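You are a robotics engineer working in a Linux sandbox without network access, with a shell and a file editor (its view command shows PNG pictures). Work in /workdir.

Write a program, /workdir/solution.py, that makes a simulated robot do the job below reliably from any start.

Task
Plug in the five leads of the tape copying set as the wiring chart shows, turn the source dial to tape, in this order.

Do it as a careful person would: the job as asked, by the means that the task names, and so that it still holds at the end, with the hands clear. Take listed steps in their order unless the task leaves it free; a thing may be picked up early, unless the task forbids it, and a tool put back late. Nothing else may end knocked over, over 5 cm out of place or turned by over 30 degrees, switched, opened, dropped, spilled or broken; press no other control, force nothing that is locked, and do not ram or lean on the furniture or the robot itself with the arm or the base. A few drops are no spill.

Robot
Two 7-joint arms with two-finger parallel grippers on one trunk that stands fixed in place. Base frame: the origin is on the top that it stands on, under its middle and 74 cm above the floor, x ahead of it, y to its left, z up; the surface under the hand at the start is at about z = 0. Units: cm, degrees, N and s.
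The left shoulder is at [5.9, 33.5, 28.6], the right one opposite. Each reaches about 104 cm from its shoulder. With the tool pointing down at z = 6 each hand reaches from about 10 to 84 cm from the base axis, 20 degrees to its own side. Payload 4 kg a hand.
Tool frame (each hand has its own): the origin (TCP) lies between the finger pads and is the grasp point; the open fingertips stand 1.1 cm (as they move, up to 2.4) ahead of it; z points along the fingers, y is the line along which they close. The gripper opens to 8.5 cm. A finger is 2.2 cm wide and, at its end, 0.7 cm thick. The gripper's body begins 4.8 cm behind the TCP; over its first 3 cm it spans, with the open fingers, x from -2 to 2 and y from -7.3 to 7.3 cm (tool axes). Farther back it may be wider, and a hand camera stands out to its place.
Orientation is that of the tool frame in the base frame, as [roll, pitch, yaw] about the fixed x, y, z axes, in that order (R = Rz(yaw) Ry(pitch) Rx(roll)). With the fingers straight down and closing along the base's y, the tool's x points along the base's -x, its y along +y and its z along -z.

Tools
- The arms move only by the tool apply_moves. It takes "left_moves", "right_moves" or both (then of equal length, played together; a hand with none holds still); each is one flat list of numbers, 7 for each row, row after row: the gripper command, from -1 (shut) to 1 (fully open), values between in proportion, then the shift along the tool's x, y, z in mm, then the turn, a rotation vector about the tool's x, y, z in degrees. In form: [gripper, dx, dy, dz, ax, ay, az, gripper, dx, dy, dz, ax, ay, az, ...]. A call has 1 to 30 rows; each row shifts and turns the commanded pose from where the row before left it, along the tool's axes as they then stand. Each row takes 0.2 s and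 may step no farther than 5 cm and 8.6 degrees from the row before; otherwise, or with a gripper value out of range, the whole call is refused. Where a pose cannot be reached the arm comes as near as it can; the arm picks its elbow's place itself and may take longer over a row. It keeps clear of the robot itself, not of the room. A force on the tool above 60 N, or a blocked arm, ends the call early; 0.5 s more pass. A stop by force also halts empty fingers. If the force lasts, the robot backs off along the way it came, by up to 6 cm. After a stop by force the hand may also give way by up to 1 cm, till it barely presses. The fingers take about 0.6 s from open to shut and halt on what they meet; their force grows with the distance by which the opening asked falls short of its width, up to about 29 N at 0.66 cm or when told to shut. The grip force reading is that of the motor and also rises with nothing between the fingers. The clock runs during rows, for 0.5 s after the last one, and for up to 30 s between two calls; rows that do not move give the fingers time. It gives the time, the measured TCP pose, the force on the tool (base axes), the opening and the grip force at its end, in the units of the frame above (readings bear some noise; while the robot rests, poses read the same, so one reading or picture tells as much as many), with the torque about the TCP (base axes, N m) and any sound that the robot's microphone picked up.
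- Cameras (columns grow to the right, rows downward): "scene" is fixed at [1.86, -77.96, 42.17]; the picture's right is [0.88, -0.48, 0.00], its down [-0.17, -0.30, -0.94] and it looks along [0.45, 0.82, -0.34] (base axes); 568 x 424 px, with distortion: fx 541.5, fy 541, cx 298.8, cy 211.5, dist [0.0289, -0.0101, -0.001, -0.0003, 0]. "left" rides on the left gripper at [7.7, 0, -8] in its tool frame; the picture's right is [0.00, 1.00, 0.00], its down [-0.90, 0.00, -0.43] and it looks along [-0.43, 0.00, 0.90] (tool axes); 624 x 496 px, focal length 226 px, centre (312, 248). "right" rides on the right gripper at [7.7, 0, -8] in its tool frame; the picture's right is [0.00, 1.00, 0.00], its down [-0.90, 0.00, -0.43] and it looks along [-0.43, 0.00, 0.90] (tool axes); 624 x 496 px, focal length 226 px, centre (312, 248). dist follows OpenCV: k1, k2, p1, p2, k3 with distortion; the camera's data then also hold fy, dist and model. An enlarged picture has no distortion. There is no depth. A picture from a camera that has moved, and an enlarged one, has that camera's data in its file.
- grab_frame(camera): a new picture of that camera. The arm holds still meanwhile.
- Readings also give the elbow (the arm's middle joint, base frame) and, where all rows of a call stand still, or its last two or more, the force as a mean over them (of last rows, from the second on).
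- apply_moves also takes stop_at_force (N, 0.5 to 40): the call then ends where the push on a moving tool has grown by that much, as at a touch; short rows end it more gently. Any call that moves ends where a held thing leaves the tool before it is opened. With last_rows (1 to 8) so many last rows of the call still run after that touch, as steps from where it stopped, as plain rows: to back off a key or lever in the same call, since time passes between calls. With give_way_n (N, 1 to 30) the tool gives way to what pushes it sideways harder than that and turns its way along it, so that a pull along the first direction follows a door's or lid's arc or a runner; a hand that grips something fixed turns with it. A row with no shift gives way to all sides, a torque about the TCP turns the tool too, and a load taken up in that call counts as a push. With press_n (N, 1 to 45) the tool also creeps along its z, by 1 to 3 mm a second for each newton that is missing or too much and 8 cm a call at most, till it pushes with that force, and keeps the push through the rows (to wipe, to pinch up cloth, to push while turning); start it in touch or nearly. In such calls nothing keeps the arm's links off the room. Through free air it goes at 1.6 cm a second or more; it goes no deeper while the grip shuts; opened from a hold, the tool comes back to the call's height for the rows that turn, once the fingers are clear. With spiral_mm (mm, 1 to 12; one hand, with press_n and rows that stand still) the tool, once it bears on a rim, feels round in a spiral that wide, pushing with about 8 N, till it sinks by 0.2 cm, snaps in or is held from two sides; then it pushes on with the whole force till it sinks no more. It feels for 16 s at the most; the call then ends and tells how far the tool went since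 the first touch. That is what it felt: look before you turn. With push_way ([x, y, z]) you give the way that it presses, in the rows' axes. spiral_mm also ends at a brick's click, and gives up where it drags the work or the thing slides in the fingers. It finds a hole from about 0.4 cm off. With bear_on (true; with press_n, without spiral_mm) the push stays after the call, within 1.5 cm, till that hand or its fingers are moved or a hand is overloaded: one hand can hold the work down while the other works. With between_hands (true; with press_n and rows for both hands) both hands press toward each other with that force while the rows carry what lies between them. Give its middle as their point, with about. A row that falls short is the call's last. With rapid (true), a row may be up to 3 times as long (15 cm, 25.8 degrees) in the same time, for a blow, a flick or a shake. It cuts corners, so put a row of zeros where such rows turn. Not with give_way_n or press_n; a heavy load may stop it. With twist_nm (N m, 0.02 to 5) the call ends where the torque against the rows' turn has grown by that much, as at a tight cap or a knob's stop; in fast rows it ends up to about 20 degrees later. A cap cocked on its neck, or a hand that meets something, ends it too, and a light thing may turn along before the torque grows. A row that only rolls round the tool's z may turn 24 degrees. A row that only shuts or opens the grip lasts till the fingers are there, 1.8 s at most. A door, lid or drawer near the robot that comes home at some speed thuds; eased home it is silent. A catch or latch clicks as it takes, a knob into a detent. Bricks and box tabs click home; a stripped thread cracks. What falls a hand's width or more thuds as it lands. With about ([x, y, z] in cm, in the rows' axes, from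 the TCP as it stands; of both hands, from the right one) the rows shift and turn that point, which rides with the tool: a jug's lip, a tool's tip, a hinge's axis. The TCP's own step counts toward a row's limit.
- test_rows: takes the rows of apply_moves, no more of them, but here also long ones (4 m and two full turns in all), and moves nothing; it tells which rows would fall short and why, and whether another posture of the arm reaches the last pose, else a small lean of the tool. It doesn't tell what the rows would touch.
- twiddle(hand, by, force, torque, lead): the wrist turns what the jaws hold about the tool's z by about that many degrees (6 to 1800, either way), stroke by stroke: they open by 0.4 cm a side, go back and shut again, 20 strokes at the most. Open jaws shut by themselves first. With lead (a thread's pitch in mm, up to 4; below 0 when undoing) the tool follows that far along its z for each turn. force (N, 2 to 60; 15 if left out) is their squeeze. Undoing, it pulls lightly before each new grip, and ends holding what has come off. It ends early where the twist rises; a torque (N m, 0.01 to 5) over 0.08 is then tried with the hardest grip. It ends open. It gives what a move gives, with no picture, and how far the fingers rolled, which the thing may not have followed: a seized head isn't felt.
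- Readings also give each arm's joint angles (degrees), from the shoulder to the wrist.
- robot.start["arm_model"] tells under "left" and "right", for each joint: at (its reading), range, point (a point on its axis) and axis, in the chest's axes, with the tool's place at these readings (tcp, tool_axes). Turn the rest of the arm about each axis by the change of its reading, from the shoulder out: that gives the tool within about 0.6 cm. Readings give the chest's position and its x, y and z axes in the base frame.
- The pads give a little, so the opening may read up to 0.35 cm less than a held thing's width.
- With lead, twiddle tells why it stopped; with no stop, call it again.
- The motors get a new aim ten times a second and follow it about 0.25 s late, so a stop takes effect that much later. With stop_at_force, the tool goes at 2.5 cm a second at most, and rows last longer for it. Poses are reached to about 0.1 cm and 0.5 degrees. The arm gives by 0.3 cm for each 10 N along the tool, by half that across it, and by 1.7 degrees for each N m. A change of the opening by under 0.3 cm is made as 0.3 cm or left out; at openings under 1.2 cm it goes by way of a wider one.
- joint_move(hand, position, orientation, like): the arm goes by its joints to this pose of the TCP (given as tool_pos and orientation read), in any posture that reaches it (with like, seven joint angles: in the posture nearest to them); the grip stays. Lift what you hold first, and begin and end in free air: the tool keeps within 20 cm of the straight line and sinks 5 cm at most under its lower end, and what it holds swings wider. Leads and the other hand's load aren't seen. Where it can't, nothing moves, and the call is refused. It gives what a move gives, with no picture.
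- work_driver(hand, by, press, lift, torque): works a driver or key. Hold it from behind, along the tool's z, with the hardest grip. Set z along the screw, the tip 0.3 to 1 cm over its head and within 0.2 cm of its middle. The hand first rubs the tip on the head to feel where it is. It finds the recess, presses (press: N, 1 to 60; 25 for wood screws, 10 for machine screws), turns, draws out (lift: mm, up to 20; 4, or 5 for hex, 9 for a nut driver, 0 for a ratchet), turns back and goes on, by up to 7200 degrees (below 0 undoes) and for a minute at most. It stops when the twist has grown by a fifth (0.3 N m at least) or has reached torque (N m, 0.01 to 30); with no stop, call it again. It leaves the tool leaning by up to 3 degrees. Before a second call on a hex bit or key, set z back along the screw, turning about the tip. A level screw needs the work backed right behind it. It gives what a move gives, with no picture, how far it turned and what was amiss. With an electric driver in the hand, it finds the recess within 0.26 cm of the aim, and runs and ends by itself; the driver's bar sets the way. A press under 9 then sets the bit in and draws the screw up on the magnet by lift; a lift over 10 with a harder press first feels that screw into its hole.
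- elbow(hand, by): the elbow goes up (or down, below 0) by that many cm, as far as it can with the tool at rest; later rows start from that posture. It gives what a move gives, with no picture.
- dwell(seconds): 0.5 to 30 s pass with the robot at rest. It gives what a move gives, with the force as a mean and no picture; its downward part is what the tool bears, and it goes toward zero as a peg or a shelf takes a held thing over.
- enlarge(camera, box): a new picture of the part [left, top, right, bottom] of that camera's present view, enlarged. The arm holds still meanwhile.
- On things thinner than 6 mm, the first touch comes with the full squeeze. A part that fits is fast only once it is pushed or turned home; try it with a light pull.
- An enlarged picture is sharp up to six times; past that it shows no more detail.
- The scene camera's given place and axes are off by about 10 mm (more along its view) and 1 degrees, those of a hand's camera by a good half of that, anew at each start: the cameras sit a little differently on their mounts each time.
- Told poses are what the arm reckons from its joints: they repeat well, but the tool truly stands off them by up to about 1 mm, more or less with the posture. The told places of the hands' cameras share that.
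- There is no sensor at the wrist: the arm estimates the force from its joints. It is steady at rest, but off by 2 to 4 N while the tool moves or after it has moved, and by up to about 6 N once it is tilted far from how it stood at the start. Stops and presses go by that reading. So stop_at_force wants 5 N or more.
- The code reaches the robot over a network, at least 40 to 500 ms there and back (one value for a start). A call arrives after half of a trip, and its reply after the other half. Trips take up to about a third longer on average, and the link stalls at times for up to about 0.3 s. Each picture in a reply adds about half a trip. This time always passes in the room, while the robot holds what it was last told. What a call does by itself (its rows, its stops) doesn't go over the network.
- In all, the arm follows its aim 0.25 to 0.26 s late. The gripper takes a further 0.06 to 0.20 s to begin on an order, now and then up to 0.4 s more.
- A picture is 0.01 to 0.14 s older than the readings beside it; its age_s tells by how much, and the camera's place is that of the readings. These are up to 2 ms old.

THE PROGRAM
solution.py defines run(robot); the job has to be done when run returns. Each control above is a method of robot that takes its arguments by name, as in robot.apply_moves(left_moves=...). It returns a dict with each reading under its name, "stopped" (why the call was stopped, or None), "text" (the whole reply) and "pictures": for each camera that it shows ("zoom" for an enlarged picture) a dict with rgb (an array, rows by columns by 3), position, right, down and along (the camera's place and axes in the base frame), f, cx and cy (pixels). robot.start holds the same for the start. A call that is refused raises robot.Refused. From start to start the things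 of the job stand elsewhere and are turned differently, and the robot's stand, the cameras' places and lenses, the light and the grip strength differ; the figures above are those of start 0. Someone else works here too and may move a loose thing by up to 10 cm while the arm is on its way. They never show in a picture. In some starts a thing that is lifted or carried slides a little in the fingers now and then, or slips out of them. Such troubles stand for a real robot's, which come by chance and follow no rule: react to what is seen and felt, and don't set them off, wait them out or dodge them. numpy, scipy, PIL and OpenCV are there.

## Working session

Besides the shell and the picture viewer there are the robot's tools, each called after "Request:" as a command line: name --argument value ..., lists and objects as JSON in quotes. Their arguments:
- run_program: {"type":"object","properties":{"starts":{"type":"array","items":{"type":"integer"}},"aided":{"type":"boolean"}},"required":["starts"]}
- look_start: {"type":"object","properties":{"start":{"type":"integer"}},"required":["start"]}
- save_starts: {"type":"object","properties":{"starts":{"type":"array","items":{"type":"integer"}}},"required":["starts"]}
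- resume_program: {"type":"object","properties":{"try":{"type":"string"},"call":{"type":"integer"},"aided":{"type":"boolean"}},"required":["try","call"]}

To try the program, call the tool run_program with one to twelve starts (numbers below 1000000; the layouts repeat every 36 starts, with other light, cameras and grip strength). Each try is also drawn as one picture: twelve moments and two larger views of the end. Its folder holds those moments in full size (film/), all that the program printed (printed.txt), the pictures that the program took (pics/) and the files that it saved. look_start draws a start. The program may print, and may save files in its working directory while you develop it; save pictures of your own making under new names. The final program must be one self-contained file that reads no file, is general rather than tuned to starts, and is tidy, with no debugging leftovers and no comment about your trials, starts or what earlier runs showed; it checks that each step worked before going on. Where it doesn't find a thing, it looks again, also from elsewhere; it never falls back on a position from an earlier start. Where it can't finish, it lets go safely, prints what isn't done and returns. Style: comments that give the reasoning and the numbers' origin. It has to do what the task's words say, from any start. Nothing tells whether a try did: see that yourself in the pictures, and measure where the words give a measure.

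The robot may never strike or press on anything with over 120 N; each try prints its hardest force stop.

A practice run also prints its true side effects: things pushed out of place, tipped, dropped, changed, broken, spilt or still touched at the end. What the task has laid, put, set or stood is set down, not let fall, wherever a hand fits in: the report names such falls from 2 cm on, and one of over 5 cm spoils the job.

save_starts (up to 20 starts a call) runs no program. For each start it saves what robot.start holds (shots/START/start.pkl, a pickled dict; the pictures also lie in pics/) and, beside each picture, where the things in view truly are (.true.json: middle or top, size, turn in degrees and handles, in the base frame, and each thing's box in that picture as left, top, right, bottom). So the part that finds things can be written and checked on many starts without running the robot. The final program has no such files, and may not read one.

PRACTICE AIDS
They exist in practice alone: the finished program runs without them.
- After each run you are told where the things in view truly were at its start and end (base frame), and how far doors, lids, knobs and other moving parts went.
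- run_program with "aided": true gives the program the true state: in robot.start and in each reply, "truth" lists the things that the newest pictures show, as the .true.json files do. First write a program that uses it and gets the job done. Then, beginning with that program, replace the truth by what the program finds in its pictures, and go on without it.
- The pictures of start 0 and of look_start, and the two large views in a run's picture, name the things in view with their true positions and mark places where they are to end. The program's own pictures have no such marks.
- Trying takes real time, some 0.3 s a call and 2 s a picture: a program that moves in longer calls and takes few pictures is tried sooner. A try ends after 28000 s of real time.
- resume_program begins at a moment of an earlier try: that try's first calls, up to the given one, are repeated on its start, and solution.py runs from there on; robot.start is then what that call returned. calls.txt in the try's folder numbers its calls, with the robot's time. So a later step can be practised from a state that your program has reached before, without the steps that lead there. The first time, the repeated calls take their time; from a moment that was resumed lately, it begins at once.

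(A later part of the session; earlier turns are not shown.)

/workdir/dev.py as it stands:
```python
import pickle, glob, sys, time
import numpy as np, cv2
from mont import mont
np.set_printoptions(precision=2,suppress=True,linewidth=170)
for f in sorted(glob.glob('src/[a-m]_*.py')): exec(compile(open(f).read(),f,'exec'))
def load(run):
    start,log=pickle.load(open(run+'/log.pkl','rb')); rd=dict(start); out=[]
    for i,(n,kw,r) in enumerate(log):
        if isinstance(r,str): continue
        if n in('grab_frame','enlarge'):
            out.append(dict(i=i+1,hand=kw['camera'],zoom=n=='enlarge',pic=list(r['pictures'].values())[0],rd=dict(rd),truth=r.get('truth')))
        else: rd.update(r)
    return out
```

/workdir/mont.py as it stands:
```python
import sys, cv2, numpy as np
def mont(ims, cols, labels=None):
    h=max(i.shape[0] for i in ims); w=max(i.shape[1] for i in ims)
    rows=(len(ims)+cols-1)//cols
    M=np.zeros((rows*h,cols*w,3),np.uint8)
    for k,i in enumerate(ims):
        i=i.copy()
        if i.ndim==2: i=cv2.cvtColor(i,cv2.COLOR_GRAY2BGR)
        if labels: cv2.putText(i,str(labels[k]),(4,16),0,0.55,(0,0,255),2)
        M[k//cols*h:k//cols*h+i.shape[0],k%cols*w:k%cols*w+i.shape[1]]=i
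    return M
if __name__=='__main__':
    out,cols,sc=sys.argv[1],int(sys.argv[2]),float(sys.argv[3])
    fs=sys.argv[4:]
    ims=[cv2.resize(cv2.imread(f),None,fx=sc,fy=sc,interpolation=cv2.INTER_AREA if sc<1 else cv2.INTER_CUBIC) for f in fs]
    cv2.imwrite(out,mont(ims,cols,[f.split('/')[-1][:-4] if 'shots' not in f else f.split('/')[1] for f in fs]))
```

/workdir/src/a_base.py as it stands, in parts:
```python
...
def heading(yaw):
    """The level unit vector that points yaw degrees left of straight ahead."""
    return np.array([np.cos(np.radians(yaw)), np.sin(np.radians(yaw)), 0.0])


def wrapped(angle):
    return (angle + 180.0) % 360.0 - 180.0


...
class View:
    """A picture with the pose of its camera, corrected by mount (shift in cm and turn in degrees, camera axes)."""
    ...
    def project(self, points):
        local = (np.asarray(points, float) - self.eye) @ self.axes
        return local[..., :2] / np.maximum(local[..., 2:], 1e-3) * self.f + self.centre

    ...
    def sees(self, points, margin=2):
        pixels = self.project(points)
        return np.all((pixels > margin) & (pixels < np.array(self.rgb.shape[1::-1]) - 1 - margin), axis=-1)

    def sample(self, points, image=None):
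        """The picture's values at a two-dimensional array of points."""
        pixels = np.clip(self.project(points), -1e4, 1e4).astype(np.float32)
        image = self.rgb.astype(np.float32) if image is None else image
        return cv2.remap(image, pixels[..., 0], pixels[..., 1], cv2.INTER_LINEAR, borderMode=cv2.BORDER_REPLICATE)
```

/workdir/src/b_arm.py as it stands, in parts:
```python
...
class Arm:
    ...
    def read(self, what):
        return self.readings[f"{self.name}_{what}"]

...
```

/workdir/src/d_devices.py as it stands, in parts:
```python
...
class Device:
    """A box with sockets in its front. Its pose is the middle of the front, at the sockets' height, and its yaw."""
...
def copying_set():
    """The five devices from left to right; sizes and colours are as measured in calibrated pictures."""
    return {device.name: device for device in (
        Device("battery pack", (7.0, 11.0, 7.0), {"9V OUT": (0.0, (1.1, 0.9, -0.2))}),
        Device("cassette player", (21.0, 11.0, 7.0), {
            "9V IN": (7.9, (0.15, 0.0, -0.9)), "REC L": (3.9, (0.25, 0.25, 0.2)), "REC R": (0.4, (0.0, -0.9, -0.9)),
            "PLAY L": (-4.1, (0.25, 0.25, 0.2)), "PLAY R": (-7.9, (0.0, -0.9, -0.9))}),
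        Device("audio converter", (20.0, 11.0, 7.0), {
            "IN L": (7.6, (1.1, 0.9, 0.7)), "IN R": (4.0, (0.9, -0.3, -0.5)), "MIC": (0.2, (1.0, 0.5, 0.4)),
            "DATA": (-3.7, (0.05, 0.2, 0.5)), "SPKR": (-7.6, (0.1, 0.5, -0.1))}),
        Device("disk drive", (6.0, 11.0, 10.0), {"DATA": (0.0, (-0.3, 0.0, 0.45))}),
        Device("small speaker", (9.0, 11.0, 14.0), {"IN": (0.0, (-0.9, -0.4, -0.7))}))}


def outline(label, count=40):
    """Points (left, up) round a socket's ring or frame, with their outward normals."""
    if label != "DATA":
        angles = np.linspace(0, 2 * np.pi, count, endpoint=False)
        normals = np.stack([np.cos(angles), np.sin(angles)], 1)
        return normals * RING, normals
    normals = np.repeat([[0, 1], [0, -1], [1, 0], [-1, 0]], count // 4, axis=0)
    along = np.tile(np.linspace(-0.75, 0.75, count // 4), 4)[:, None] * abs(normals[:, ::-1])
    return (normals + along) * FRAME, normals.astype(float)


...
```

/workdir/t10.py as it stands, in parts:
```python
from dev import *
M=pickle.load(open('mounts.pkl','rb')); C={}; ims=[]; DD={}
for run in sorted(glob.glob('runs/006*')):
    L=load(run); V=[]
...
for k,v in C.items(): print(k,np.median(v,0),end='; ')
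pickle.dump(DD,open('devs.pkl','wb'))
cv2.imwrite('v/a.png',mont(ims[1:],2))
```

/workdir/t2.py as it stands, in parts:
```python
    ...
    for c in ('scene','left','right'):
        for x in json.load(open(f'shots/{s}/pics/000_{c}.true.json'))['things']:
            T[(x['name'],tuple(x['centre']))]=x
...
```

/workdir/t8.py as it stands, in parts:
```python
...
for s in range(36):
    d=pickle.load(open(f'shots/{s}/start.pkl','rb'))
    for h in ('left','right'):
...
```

View /workdir/v/a.png

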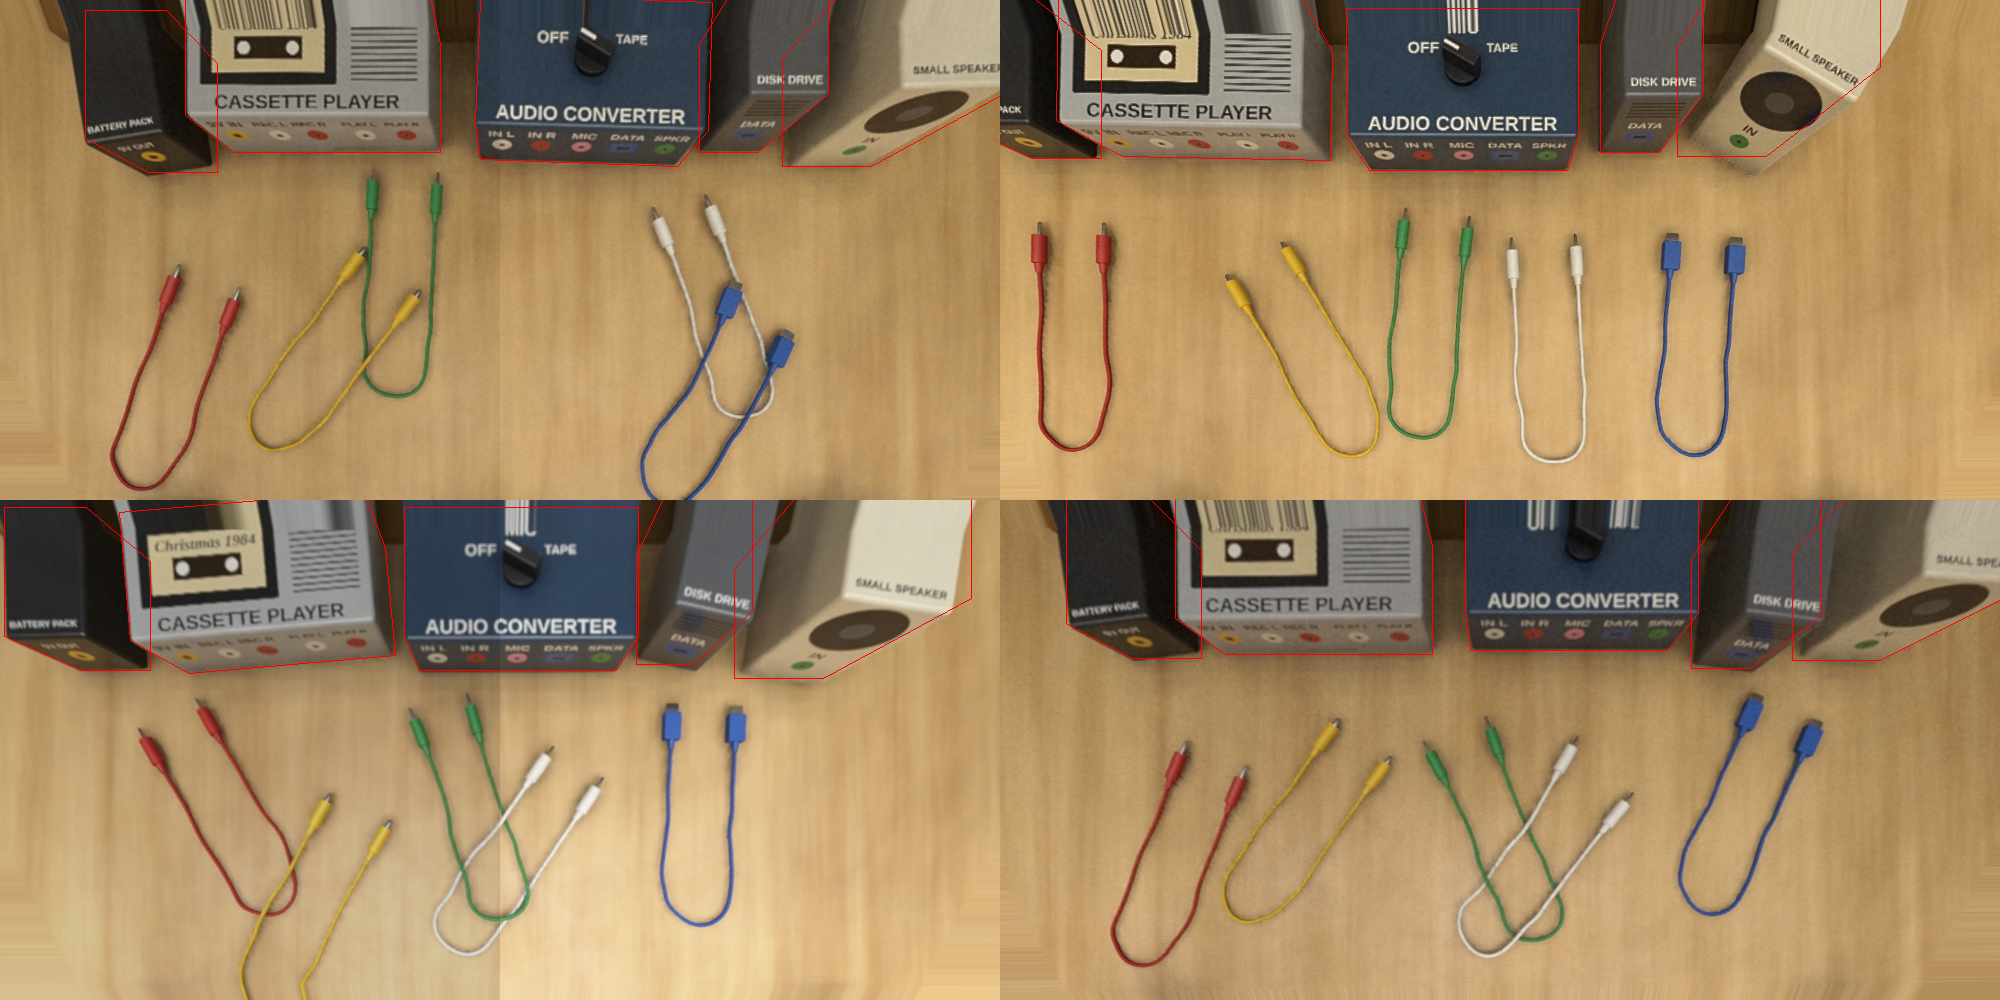

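```bash
cd /workdir; python3 - <<'E'
import re
s=open('src/d_devices.py').read()
a=s.index('    return {device.name'); b=s.index('def outline')
s=s[:a]+'''    return {device.name: device for device in (
        Device("battery pack", (7.0, 11.0, 7.0), {"9V OUT": (0.0, (1.0, 0.85, 0.1))}),
        Device("cassette player", (21.0, 11.0, 7.0), {
            "9V IN": (7.9, (0.15, 0.02, -0.6)), "REC L": (3.9, (0.24, 0.25, 0.24)), "REC R": (0.4, (-0.05, -0.75, -0.9)),
            "PLAY L": (-4.1, (0.24, 0.25, 0.24)), "PLAY R": (-7.9, (-0.05, -0.75, -0.9))}),
        Device("audio converter", (20.0, 11.0, 7.0), {
            "IN L": (7.6, (1.0, 0.95, 0.8)), "IN R": (4.0, (0.68, -0.08, -0.3)), "MIC": (0.2, (0.9, 0.62, 0.6)),
            "DATA": (-3.7, (0.03, 0.18, 0.4)), "SPKR": (-7.6, (0.13, 0.48, 0.0))}),
        Device("disk drive", (6.0, 11.0, 10.0), {"DATA": (0.0, (-0.23, -0.03, 0.3))}),
        Device("small speaker", (9.0, 11.0, 14.0), {"IN": (0.0, (-0.7, -0.37, -0.66))}))}


'''+s[b:]
open('src/d_devices.py','w').write(s)
E
cat > src/e_leads.py <<'E'


# ---------------------------------------------------------------- the leads on the table

BODY = 2.6  # length of a plug's body; its strain relief adds RELIEF behind
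RELIEF = 1.1


@dataclass
class Lead:
    colour: str
    ends: tuple  # the (device, socket) pairs that the wiring chart joins with it
    tint: tuple  # log(red / green) and log(blue / green) of its plastic, less those of the table's wood
    width: float = 1.2  # of a plug's body
    height: float = 1.2
    pin: float = 1.4  # length of the metal part


LEADS = (
    Lead("red", (("cassette player", "PLAY R"), ("audio converter", "IN R")), (0.68, 0.25)),
    Lead("yellow", (("battery pack", "9V OUT"), ("cassette player", "9V IN")), (0.0, -0.56), pin=0.9),
    Lead("white", (("cassette player", "PLAY L"), ("audio converter", "IN L")), (-0.16, 0.30)),
    Lead("blue", (("audio converter", "DATA"), ("disk drive", "DATA")), (-0.53, 0.82), 1.7, 1.0, 0.9),
    Lead("green", (("audio converter", "SPKR"), ("small speaker", "IN")), (-0.73, -0.10)))


@dataclass
class Plug:
    """A loose plug: the middle of its body's front and the way that it points."""
    lead: Lead
    front: np.ndarray
    yaw: float
    likeness: float = 0.0

    def at(self, ahead, left=0.0):
        return self.front + np.asarray(ahead)[..., None] * heading(self.yaw) + np.asarray(left)[..., None] * heading(self.yaw + 90)


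def patch(ahead, left, cell=0.1):
    """The (ahead, left) pairs of a rectangle's points."""
    axes = [np.linspace(*span, max(2, round((span[1] - span[0]) / cell) + 1)) for span in (ahead, left)]
    return np.stack(np.meshgrid(*axes, indexing="ij"), -1).reshape(-1, 2)


class TableMap:
    """The table from above, at the height of a lying plug's axis, with each cell's share of each lead's colour."""

    def __init__(self, views, x_range, y_range, cell, hidden=()):
        self.cell, self.origin = cell, np.array([x_range[0], y_range[0]])
        grid = np.meshgrid(np.arange(*x_range, cell), np.arange(*y_range, cell), indexing="ij")
        points = np.stack([*grid, np.full_like(grid[0], 0.6)], -1)
        self.rgb, nearest = np.zeros(points.shape, np.uint8), np.full(points.shape[:2], np.inf)
        self.open = np.zeros(points.shape[:2], bool)
        self.share = {lead.colour: np.zeros(points.shape[:2], np.float32) for lead in LEADS}
        for view in views:
            seen = view.sees(points)
            shapes = np.zeros(view.rgb.shape[:2], np.uint8)
            for corners in hidden:
                cv2.fillConvexPoly(shapes, cv2.convexHull(view.project(corners).clip(-2e4, 2e4).astype(np.int32)), 1)
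            table = seen & (view.sample(points, shapes) == 0)
            off_middle = np.linalg.norm(view.project(points) - view.project(points[seen].mean(0)), axis=-1) if seen.any() else np.inf
            better = table & (off_middle < nearest)
            if not better.any():
                continue
            rgb = view.sample(points, view.rgb)
            for colour, share in self.colour_shares(rgb, table).items():
                self.share[colour][better] = share[better]
            self.rgb[better], nearest[better] = rgb[better], off_middle[better]
            self.open |= better

    def colour_shares(self, rgb, table):
        """Colours are taken relative to the wood nearby, which cancels the light and the camera's cast."""
        filled = np.where(table[..., None], rgb, np.median(rgb[table], axis=0)).astype(np.uint8)
        small = cv2.resize(filled, None, fx=self.cell / 0.2, fy=self.cell / 0.2, interpolation=cv2.INTER_AREA)
        wood = cv2.resize(cv2.medianBlur(small, 27), rgb.shape[1::-1])
        ratio = np.log((cv2.GaussianBlur(filled.astype(np.float32), (0, 0), 0.6) + 4) / (wood + np.float32(4)))
        tint, light = ratio[..., (0, 2)] - ratio[..., 1:2], ratio[..., 1]
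        shares = {}
        for lead in LEADS:
            own = np.array(lead.tint, np.float32)
            share = tint @ own / (own @ own)
            agreement = tint @ own / (np.linalg.norm(tint, axis=-1) * np.linalg.norm(own) + 1e-6)
            shares[lead.colour] = np.clip((share - 0.2) / 0.5, 0, 1) * np.clip((agreement - 0.8) / 0.1, 0, 1)
        # White, blue and bare metal have the same tint against wood; white is the light one, blue the strong one.
        shares["white"] *= np.clip((light + 0.08) / 0.12, 0, 1) * (1 - shares["blue"])
        shares["blue"] *= np.clip((tint[..., 1] - 0.35) / 0.15, 0, 1)
        return shares

    def value(self, image, points):
        """A map's values at points; zero outside of it."""
        cells = ((np.asarray(points)[..., :2] - self.origin) / self.cell).astype(np.float32)
        rows = cells.reshape(-1, cells.shape[-2], 2)
        return cv2.remap(image.astype(np.float32, copy=False), rows[..., 1], rows[..., 0], cv2.INTER_LINEAR).reshape(cells.shape[:-1])

    def plug_likeness(self, lead, middles, yaws):
        """How much like a plug, up to 1, the lead's colour lies about each of these middles of a body."""
        half, end = lead.width / 2, BODY / 2
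        sides = np.concatenate([patch((-end, end), (half + 0.05, half + 0.35)),
                                patch((-end - RELIEF, -end - 0.1), (0.5, half + 0.2))])
        parts = ((patch((-end + 0.05, end - 0.05), (-half + 0.05, half - 0.05)), 0.7),
                 (patch((-end - RELIEF - 0.3, -end), (-0.15, 0.15)), 0.3),
                 (np.concatenate([sides, sides * (1, -1)]), -0.6),
                 (patch((end + 0.05, end + 0.9), (-half, half)), -0.4))
        cos, sin = np.cos(np.radians(yaws))[:, None], np.sin(np.radians(yaws))[:, None]
        total = 0
        for flat, weight in parts:
            offsets = np.stack([flat[:, 0] * cos - flat[:, 1] * sin, flat[:, 0] * sin + flat[:, 1] * cos], -1)
            total = total + weight * self.value(self.share[lead.colour], middles[:, None] + offsets).mean(1)
        return total

    def plugs(self, lead, least=0.45):
        """The lead's plugs that show in the map, the clearest first."""
        thick = cv2.GaussianBlur(self.share[lead.colour], (0, 0), 0.4 / self.cell)
        found = []
        while thick.max() > 0.48 and len(found) < 6:  # a cord alone comes to 0.4
            peak = np.array(np.unravel_index(thick.argmax(), thick.shape))
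            pose = np.array([*(self.origin + peak * self.cell), 0.0])
            for reach, steps, turns in ((0.9, 7, np.arange(-180, 180, 12)), (0.3, 7, np.arange(-12, 13, 3)),
                                        (0.1, 7, np.arange(-3, 3.1, 0.75))):
                shifts = np.linspace(-reach, reach, steps)
                poses = pose + np.array(list(itertools.product(shifts, shifts, turns)))
                scores = self.plug_likeness(lead, poses[:, :2], poses[:, 2])
                pose = poses[scores.argmax()]
            front = np.array([*pose[:2], lead.height / 2]) + BODY / 2 * heading(pose[2])
            found.append(Plug(lead, front, wrapped(pose[2]), float(scores.max())))
            for centre in (peak, (pose[:2] - self.origin) / self.cell):
                cv2.circle(thick, (round(centre[1]), round(centre[0])), round(1.2 / self.cell), 0, -1)
        kept = []
        for plug in sorted(found, key=lambda plug: -plug.likeness):
            if plug.likeness > least and all(np.linalg.norm(plug.at(-BODY / 2) - other.at(-BODY / 2)) > 1.1 for other in kept):
                kept.append(plug)
        return kept
E
cat > t11.py <<'E'
from dev import *
import json
def truth(s):
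    T={}
    for c in ('scene','left','right'):
        for x in json.load(open(f'shots/{s}/pics/000_{c}.true.json'))['things']: T[(x['name'],tuple(x['centre']))]=x
    return list(T.values())
def check(tag,tm,T,tol):
    out=[];E=[]
    for lead in LEADS:
        P=tm.plugs(lead,0.3); used=set()
        for t in T:
            if t['name']!=lead.colour+' plug' or tm.value(tm.open,np.array(t['centre'])+patch((-2.6,2.6),(-1,1),1)@np.eye(3)[:2]).min()<1: continue
            c=np.array(t['centre']); d=[np.linalg.norm((p.at(lead.pin-t['size'][2]/2)-c)[:2]) for p in P]
            if not d or min(d)>tol: out.append(f'MISS {lead.colour}{c}'); continue
            k=int(np.argmin(d)); used.add(k); p=P[k]; dy=wrapped(p.yaw-t['yaw']-90)
            e=p.at(lead.pin-t['size'][2]/2)-c
            E.append((e@heading(p.yaw),e@heading(p.yaw+90),dy if abs(dy)<90 else 0,p.likeness))
            if abs(dy)>8 or p.likeness<.55: out.append(f'{lead.colour} dy{dy:.0f} l{p.likeness:.2f}')
        out+=[f'extra {lead.colour}{p.front[:2]}{p.likeness:.2f}' for k,p in enumerate(P) if k not in used and tm.value(tm.open,p.front+patch((-5,3),(-2,2),1)@np.eye(3)[:2]).min()==1]
    if out: print(tag,*out)
    return E
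if __name__=='__main__':
  M=pickle.load(open('mounts.pkl','rb')); DD=pickle.load(open('devs.pkl','rb')); E=[]
  for run in sorted(glob.glob('runs/006*')):
    L=load(run); D=copying_set()
    for n,d in D.items(): d.front,d.yaw=DD[run][n]
    for h in ('left','right'):
        P=[l for l in L if l['hand']==h]; t=time.time()
        tm=TableMap([View(P[i]['pic'],M[run,h]) for i in (0,1)],(10,52),(-52,52),.1,[d.corners() for d in D.values()])
        e=check(run[9:]+h,tm,truth(run[14:]),1); E+=e
        print(run[9:],h,len(e),np.mean(e,0),np.std(e,0),round(time.time()-t,1))
  E=[]
  for s in range(36):
    d=pickle.load(open(f'shots/{s}/start.pkl','rb')); T=truth(s); x=[t for t in T if 'dial' in t['name']][0]['pivot'][0]
    for h in ('left','right'):
        tm=TableMap([View(d['pictures'][h],np.zeros(6))],(15,x-8),(-50,50),.1)
        E+=check(f'{s}{h}',tm,T,2)
  print(len(E),np.percentile(np.array(E)[:,3],[0,1,5,50]))
E
python3 t11.py
```

```text
start13left extra red[19.4 12.8]0.61 extra yellow[32.11 13.37]0.60 extra white[ 30.68 -21.33]0.44 extra white[ 29.62 -27.53]0.44
start13 left 10 [ 0.27  0.06 -0.97  0.83] [0.1  0.08 1.51 0.11] 2.0
start13right extra white[ 29.43 -27.7 ]0.46 extra white[ 30.44 -21.45]0.44 extra green[ 31.85 -16.37]0.66
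start13 right 10 [ 0.11 -0.07 -1.2   0.83] [0.09 0.08 1.26 0.11] 1.8
start19left extra white[ 37.74 -22.88]0.41 extra green[39.7  6.5]0.68
start19 left 10 [0.11 0.02 0.2  0.82] [0.11 0.07 0.7  0.11] 1.9
start19right extra red[30.44 34.28]0.59 extra green[40.   12.73]0.66
start19 right 10 [ 0.03 -0.21 -0.03  0.83] [0.06 0.11 0.76 0.11] 1.8
start22left extra red[34.61 45.73]0.55 extra yellow[33.83 19.37]0.63 extra yellow[30.66 24.75]0.60 extra green[35.34  3.7 ]0.66
start22 left 10 [-0.01  0.22  0.68  0.81] [0.1 0.1 1.7 0.1] 1.7
start22right extra red[34.32 46.44]0.55 extra yellow[33.97 19.27]0.63 extra yellow[30.82 24.68]0.60 extra green[36.24  9.97]0.65
start22 right 10 [0.06 0.1  0.45 0.81] [0.06 0.1  2.04 0.1 ] 1.8
start26left extra red[37.89 27.89]0.67 extra red[34.92 33.51]0.64 extra yellow[28.14 18.92]0.57 extra yellow[26.64 19.66]0.46 extra green[37.72  1.98]0.67 extra green[36.46  7.18]0.67
start26 left 10 [-0.    0.15 -0.33  0.85] [0.21 0.13 1.05 0.07] 1.8
start26right extra red[38.07 27.67]0.67 extra red[35.13 33.3 ]0.63 extra yellow[28.77 19.5 ]0.57 extra yellow[20.07 24.49]0.49 extra green[36.66  7.05]0.67 extra green[37.91  1.91]0.67
start26 right 10 [ 0.16  0.05 -0.33  0.84] [0.15 0.03 0.99 0.08] 1.7
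start8left extra yellow[32.68 14.14]0.59 extra yellow[36.54 19.24]0.59 extra green[33.38  5.26]0.66
start8 left 10 [ 0.24 -0.01 -0.62  0.83] [0.16 0.12 1.41 0.09] 1.8
start8right extra yellow[32.68 14.04]0.60 extra green[35.54 -0.2 ]0.66
start8 right 10 [ 0.21  0.   -0.47  0.83] [0.09 0.05 1.38 0.09] 1.7
0left extra red[30.94 28.7 ]0.63 extra yellow[30.91  8.58]0.58 white dy-2 l0.52 white dy4 l0.46 extra white[ 36.52 -24.55]0.50 extra white[ 34.74 -18.52]0.46 extra green[32.64 -3.4 ]0.64
0right extra yellow[31.6   8.47]0.57 extra yellow[29.7  14.42]0.56 extra white[ 36.91 -23.79]0.50
1left extra red[38.7  24.68]0.69 white dy-1 l0.52 MISS white[ 39.9 -28.4   0.6] extra white[ 37.18 -31.5 ]0.43 extra white[ 35.32 -25.14]0.42 MISS blue[ 39.3 -33.    0.5] MISS blue[ 35.  -38.1   0.5] extra blue[ 36.61 -41.03]0.68 extra green[34.8  -6.88]0.70
1right extra red[38.62 18.93]0.65 extra red[38.1  25.36]0.65 extra yellow[32.27  7.33]0.61 extra yellow[30.27 13.5 ]0.58 white dy0 l0.53 extra white[ 35.21 -23.62]0.44 extra white[ 37.03 -29.02]0.42 extra green[34.53 -5.82]0.72 extra green[ 34.7 -12.3]0.70
2left extra red[38.7  33.88]0.69 extra red[38.4  27.65]0.67 yellow dy180 l0.81 yellow dy179 l0.81 extra yellow[26.34 10.31]0.36 extra white[ 38.92 -25.43]0.45 extra white[ 38.45 -18.39]0.45 extra green[36.1 -6.7]0.69 extra green[35.07  0.1 ]0.67
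2right extra red[37.7  33.08]0.66 extra red[37.5  26.88]0.65 yellow dy-176 l0.83 yellow dy179 l0.75 extra yellow[26.48 10.6 ]0.48 extra white[ 38.73 -24.52]0.45 extra white[ 39.36 -18.22]0.43 extra green[34.7  -0.08]0.70 extra green[35.69 -6.66]0.68
3left extra yellow[36.7  15.27]0.65 extra yellow[37.2  21.72]0.62 extra white[29.8  -4.47]0.46 extra white[ 31.67 -11.48]0.44 extra green[33.19  9.25]0.70 extra green[34.42  2.96]0.69
3right extra red[30.27 17.2 ]0.66 extra yellow[36.51 20.07]0.58 extra white[ 32.04 -12.37]0.48 extra green[33.2   7.46]0.68 extra green[34.36  1.31]0.67
4left extra white[ 35.06 -29.79]0.49
4right extra red[29.08 23.21]0.59 extra white[ 34.65 -28.93]0.48 extra white[ 31.64 -23.44]0.47
5right extra red[27.71 11.55]0.62 extra yellow[33.13 -0.54]0.59 extra white[ 28.32 -28.77]0.54 extra white[ 32.91 -22.73]0.51 extra green[ 33.   -11.94]0.66 extra green[ 34.87 -17.72]0.64
6left extra red[26.91 17.77]0.65 extra green[ 36.58 -14.76]0.66
6right yellow dy169 l0.56 white dy168 l0.45 white dy-176 l0.57 extra white[ 38.61 -29.02]0.70 green dy-178 l0.61 green dy-179 l0.59
7left extra red[37.04 36.17]0.67 extra red[38.14 42.3 ]0.67 extra yellow[22.8  11.22]0.54 extra yellow[27.01 10.88]0.53 extra white[ 36.4  -12.97]0.45 extra green[32.8   8.64]0.68 extra green[31.5  2.4]0.66
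7right extra yellow[35.7  22.25]0.54 extra white[34.75 -7.57]0.51
8left extra red[30.78 27.03]0.63 white dy178 l0.53 extra white[ 31.53 -13.7 ]0.73 extra white[33.95 -6.24]0.48 extra green[35.54 -1.  ]0.65 extra green[33.23  4.46]0.64
8right extra red[30.12 27.57]0.63 extra red[32.47 33.52]0.59 extra yellow[36.12 19.36]0.56 extra yellow[26.69 18.04]0.48 extra green[33.11  5.25]0.68 extra green[35.31 -0.18]0.68
9left extra red[35.07 25.1 ]0.70 extra white[ 36.2 -10.3]0.50 extra white[ 36.34 -16.87]0.47 extra green[36.14 -0.13]0.69 extra green[36.77  6.29]0.68
9right extra yellow[36.43 18.71]0.53 extra yellow[33.33 18.89]0.45 extra white[ 37.23 -16.48]0.52 extra green[36.8 -0.6]0.66 extra green[37.3   5.73]0.65
10left extra red[35.76 30.92]0.68 extra yellow[29.65 16.98]0.59 white dy0 l0.50 extra white[ 34.63 -10.78]0.44 extra white[ 36.93 -16.74]0.41 extra green[38.26  2.47]0.70 extra green[36.9  -3.78]0.69
10right extra red[35.43 31.9 ]0.64 extra red[34.03 25.47]0.63 extra yellow[29.23 17.98]0.58 extra yellow[31.   11.68]0.58 extra white[ 34.64 -10.08]0.45 extra white[ 37.03 -16.1 ]0.43 extra green[36.55 -3.38]0.70 extra green[37.99  3.02]0.69
11left yellow dy-179 l0.91 yellow dy180 l0.90 extra yellow[25.88 16.36]0.49 extra white[ 37.35 -17.52]0.44
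11right extra red[30.73 30.6 ]0.62 extra red[28.31 35.85]0.55 yellow dy-176 l0.76 yellow dy-178 l0.80 extra yellow[28.97 20.96]0.59 extra yellow[24.15 18.22]0.51 extra white[ 36.33 -15.08]0.48 extra green[34.21  2.44]0.70 extra green[31.23  8.16]0.70
12left extra yellow[23.    1.57]0.61 extra white[ 36.35 -14.18]0.47 extra white[ 34.83 -20.16]0.43 extra green[36.44 -0.25]0.68 extra green[37.21 -6.72]0.68
12right extra yellow[25.66  7.54]0.59 extra white[ 35.58 -13.57]0.45 extra white[ 34.43 -20.2 ]0.41 extra green[36.54 -6.9 ]0.65
13left extra white[ 29.09 -27.28]0.53 extra green[ 31.58 -15.78]0.69 extra green[33.74 -9.78]0.69
14left extra red[31.16 28.59]0.62 extra yellow[34.57  7.02]0.62 extra yellow[36.16 13.59]0.62 extra white[ 23.12 -13.54]0.45 extra green[36.3 -2.8]0.69 extra green[39.    2.91]0.66
14right extra yellow[36.83 14.43]0.58 extra yellow[26.72  9.27]0.55 white dy180 l0.46 extra white[ 38.58 -14.41]0.71 green dy-178 l0.65 green dy-180 l0.66 extra green[40.44 -4.12]0.83
15left red dy-179 l0.67 extra red[31.36 31.15]0.89 extra yellow[24.42 17.82]0.56 white dy-0 l0.53 extra white[ 29.05 -12.16]0.48 extra white[ 31.57 -18.36]0.45
15right extra red[29.59 22.13]0.57 extra yellow[23.64 17.93]0.57 extra yellow[25.92 11.96]0.57 extra white[ 28.94 -11.81]0.52
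16left extra red[31.61 34.21]0.65 extra white[ 29.64 -17.19]0.49 extra blue[ 32.73 -25.18]0.56
16right red dy-174 l0.63 extra red[31.13 40.68]0.65 yellow dy178 l0.62 extra yellow[35.24 23.57]0.81 extra yellow[35.35 16.07]0.65 extra white[ 30.17 -16.37]0.45 extra white[ 31.77 -10.08]0.44 green dy180 l0.67 extra green[34.36  1.52]0.76
17left red dy-179 l0.61 extra red[34.53 34.37]0.86 extra yellow[28.38 17.98]0.47 extra yellow[31.18 23.34]0.46 extra white[32.19 -6.48]0.43 extra green[33.3   0.13]0.67
17right extra yellow[31.59 24.23]0.59 extra green[32.  7.]0.65
18left extra red[38.7  35.09]0.70 extra red[37.14 29.1 ]0.69 extra yellow[25.49  6.31]0.50 extra green[32.44  5.17]0.66
18right extra red[36.95 34.32]0.65 extra yellow[34.35 16.08]0.58 extra green[30.8  -2.13]0.66
19left extra red[31.33 35.13]0.63 extra yellow[26.6  14.21]0.46 white dy-166 l0.43
19right extra yellow[27.17 11.26]0.54
20left red dy-179 l0.67 red dy-179 l0.68 extra red[40.82 33.97]0.80 yellow dy179 l0.64 white dy175 l0.46 extra white[ 33.43 -13.55]0.67 green dy178 l0.67 extra green[38.27  1.39]0.75 extra green[32.19  5.61]0.66
20right extra red[35.72 26.43]0.61 extra red[34.88 32.66]0.60 extra yellow[37.35 14.07]0.64 extra yellow[34.81 19.62]0.57 extra white[ 28.01 -11.4 ]0.48 extra white[33.54 -6.02]0.43 extra white[31.01 -4.86]0.41 extra green[30.4   5.53]0.71 extra green[32.61  0.41]0.67
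21left extra red[36.36 37.82]0.69 extra red[37.7  44.14]0.68 yellow dy178 l0.62 extra yellow[38.39 18.8 ]0.77 extra white[33.11 -0.89]0.45 extra white[36.23 -7.5 ]0.42 green dy178 l0.66 extra green[34.78 11.42]0.75 extra green[34.62  4.11]0.64
21right extra red[37.4  42.32]0.60 extra yellow[31.82 21.88]0.57 extra white[33.67 -2.21]0.46 extra green[34.78  2.87]0.69 extra green[31.66  8.35]0.68
22left extra red[35.6 39.2]0.67 extra white[34.04 -8.13]0.46 blue dy-10 l0.73 extra green[36.74  9.87]0.65
22right extra red[33.87 39.08]0.64 extra yellow[30.03 24.14]0.57 extra white[32.6 -7.7]0.49 extra white[32.34 -1.45]0.44 extra green[35.28  9.92]0.67
23left extra green[ 34.27 -15.01]0.65
23right extra red[31.   12.97]0.66 extra red[30.75 19.18]0.64 extra yellow[23.67  5.05]0.58 extra green[ 34.94 -14.61]0.71 extra green[32.53 -8.73]0.69
24left extra yellow[38.59  8.38]0.58 white dy168 l0.46 MISS white[ 37.  -21.7   0.6] extra white[ 39.97 -17.79]0.61 extra white[ 38.29 -24.2 ]0.57 extra white[ 33.97 -23.2 ]0.46 blue dy-40 l0.65
24right extra red[39.54 23.56]0.60 extra red[36.23 28.68]0.59 extra yellow[38.24 10.44]0.57 extra yellow[36.3  16.29]0.56 extra white[ 36.01 -15.03]0.46 extra white[ 34.42 -21.28]0.46
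25left red dy-180 l0.65 extra red[39.25 31.12]0.89 yellow dy-168 l0.59 extra yellow[39.43 10.65]0.87 extra white[ 36.85 -17.24]0.47 green dy178 l0.67
25right extra yellow[37.67 19.15]0.55 extra white[ 36.   -16.37]0.50 extra white[35.7  -9.92]0.45 extra green[36.03  1.52]0.62
26left extra red[34.27 33.96]0.71 extra yellow[27.73 18.8 ]0.62 extra blue[ 37.14 -17.68]0.55 extra blue[ 36.98 -24.26]0.55 extra green[36.13  6.58]0.67
26right extra red[37.11 27.74]0.61 extra red[34.08 33.5 ]0.59 extra yellow[20.46 23.51]0.51 extra yellow[24.03 20.74]0.49 extra green[35.91  6.92]0.69
27left extra red[37.32 22.27]0.66 extra yellow[35.87  7.42]0.57 extra white[ 32.94 -18.58]0.53 extra white[ 32.73 -21.98]0.50 extra green[32.77 -7.  ]0.64
27right extra red[37.59 22.5 ]0.61 extra yellow[35.82  7.5 ]0.57 extra white[ 32.47 -17.82]0.56 extra green[32.85 -6.55]0.68
28left extra red[37.77 21.19]0.67 extra yellow[29.14  7.68]0.60 extra white[ 32.04 -13.5 ]0.45 extra white[ 32.19 -20.04]0.44 extra green[33.67 -5.55]0.63
28right extra red[34.51 26.63]0.58 extra red[37.93 20.17]0.58 yellow dy165 l0.58 extra yellow[32.33  5.18]0.83 extra yellow[24.92 19.06]0.46 extra white[ 31.97 -13.45]0.47 extra white[ 32.05 -19.99]0.46 extra green[33.44 -5.83]0.65
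29left extra red[36.57 22.43]0.68 extra red[36.   28.58]0.66 extra yellow[27.85 14.87]0.59 extra white[36.78 -8.71]0.48 extra white[ 36.29 -15.11]0.45 extra green[35.17 -2.62]0.70 extra green[37.63  3.3 ]0.68
29right extra red[36.19 28.25]0.58 extra yellow[28.55 15.13]0.58 extra white[37.5  -9.52]0.50 extra white[ 36.72 -16.4 ]0.46
30left red dy180 l0.66 extra red[37.58 30.59]0.87 yellow dy180 l0.62 extra yellow[40.42 10.14]0.85 white dy168 l0.50 extra white[ 40.29 -16.98]0.67 extra white[ 37.55 -24.64]0.48 green dy-180 l0.68 extra green[39.41 -5.22]0.82 extra green[32.9 -8.9]0.70
30right extra red[34.18 23.44]0.61 extra red[32.37 29.45]0.58 extra yellow[35.    9.97]0.58 extra yellow[34.29 15.38]0.56 extra white[ 35.59 -17.79]0.50 extra white[ 35.98 -24.89]0.45 extra green[34.78 -3.28]0.67 extra green[31.88 -8.99]0.67
31left extra red[35.19 24.17]0.66 extra red[37.25 30.32]0.65 extra yellow[30.59 10.57]0.58 extra yellow[31.55 17.  ]0.57 extra white[ 35.86 -15.26]0.44 extra white[35.   -8.61]0.42 blue dy153 l0.57 MISS blue[ 33.1 -28.    0.5] extra blue[ 36.16 -24.08]0.73 extra blue[ 34.59 -30.58]0.71 green dy180 l0.69 green dy178 l0.69 extra green[40.34 -3.9 ]0.87
31right extra yellow[31.91 17.61]0.57 white dy-175 l0.45 extra white[ 40.63 -14.01]0.69 extra white[36.01 -8.4 ]0.45 green dy-179 l0.66 green dy-179 l0.64 extra green[40.78 -2.84]0.81
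32right red dy14 l0.79 extra red[20.94 24.83]0.80 extra yellow[28.13  7.34]0.59 extra white[ 27.52 -23.63]0.56 green dy-179 l0.87 green dy-180 l0.82 extra green[26.43 -0.91]0.70 extra green[27.   -6.76]0.66
33left extra green[34.23 -1.4 ]0.66 extra green[35.6 -7.6]0.65
33right extra yellow[27.82  3.73]0.58 extra yellow[24.92  9.56]0.55 extra white[ 32.47 -20.92]0.43 extra green[35.55 -6.85]0.67
34left extra red[36.33 23.56]0.70 extra yellow[30.18  7.34]0.53 extra yellow[21.04 10.02]0.37 extra white[ 34.09 -15.76]0.45 extra white[35.45 -9.81]0.44 extra green[36.65  4.26]0.70 extra green[33.08 -1.06]0.70
34right extra red[36.07 23.16]0.62 extra red[33.07 28.3 ]0.59 extra yellow[31.57 13.35]0.56 extra yellow[21.67 16.13]0.47 extra white[ 34.37 -16.65]0.45 extra white[35.3 -9.9]0.42
35left extra yellow[35.36 15.17]0.60 white dy172 l0.48 extra white[ 37.52 -12.39]0.50
35right extra white[ 36.75 -16.73]0.47 extra white[ 37.26 -11.95]0.45 green dy-180 l0.70 extra green[35.17  2.67]0.80
659 [0.43 0.47 0.61 0.79]
```

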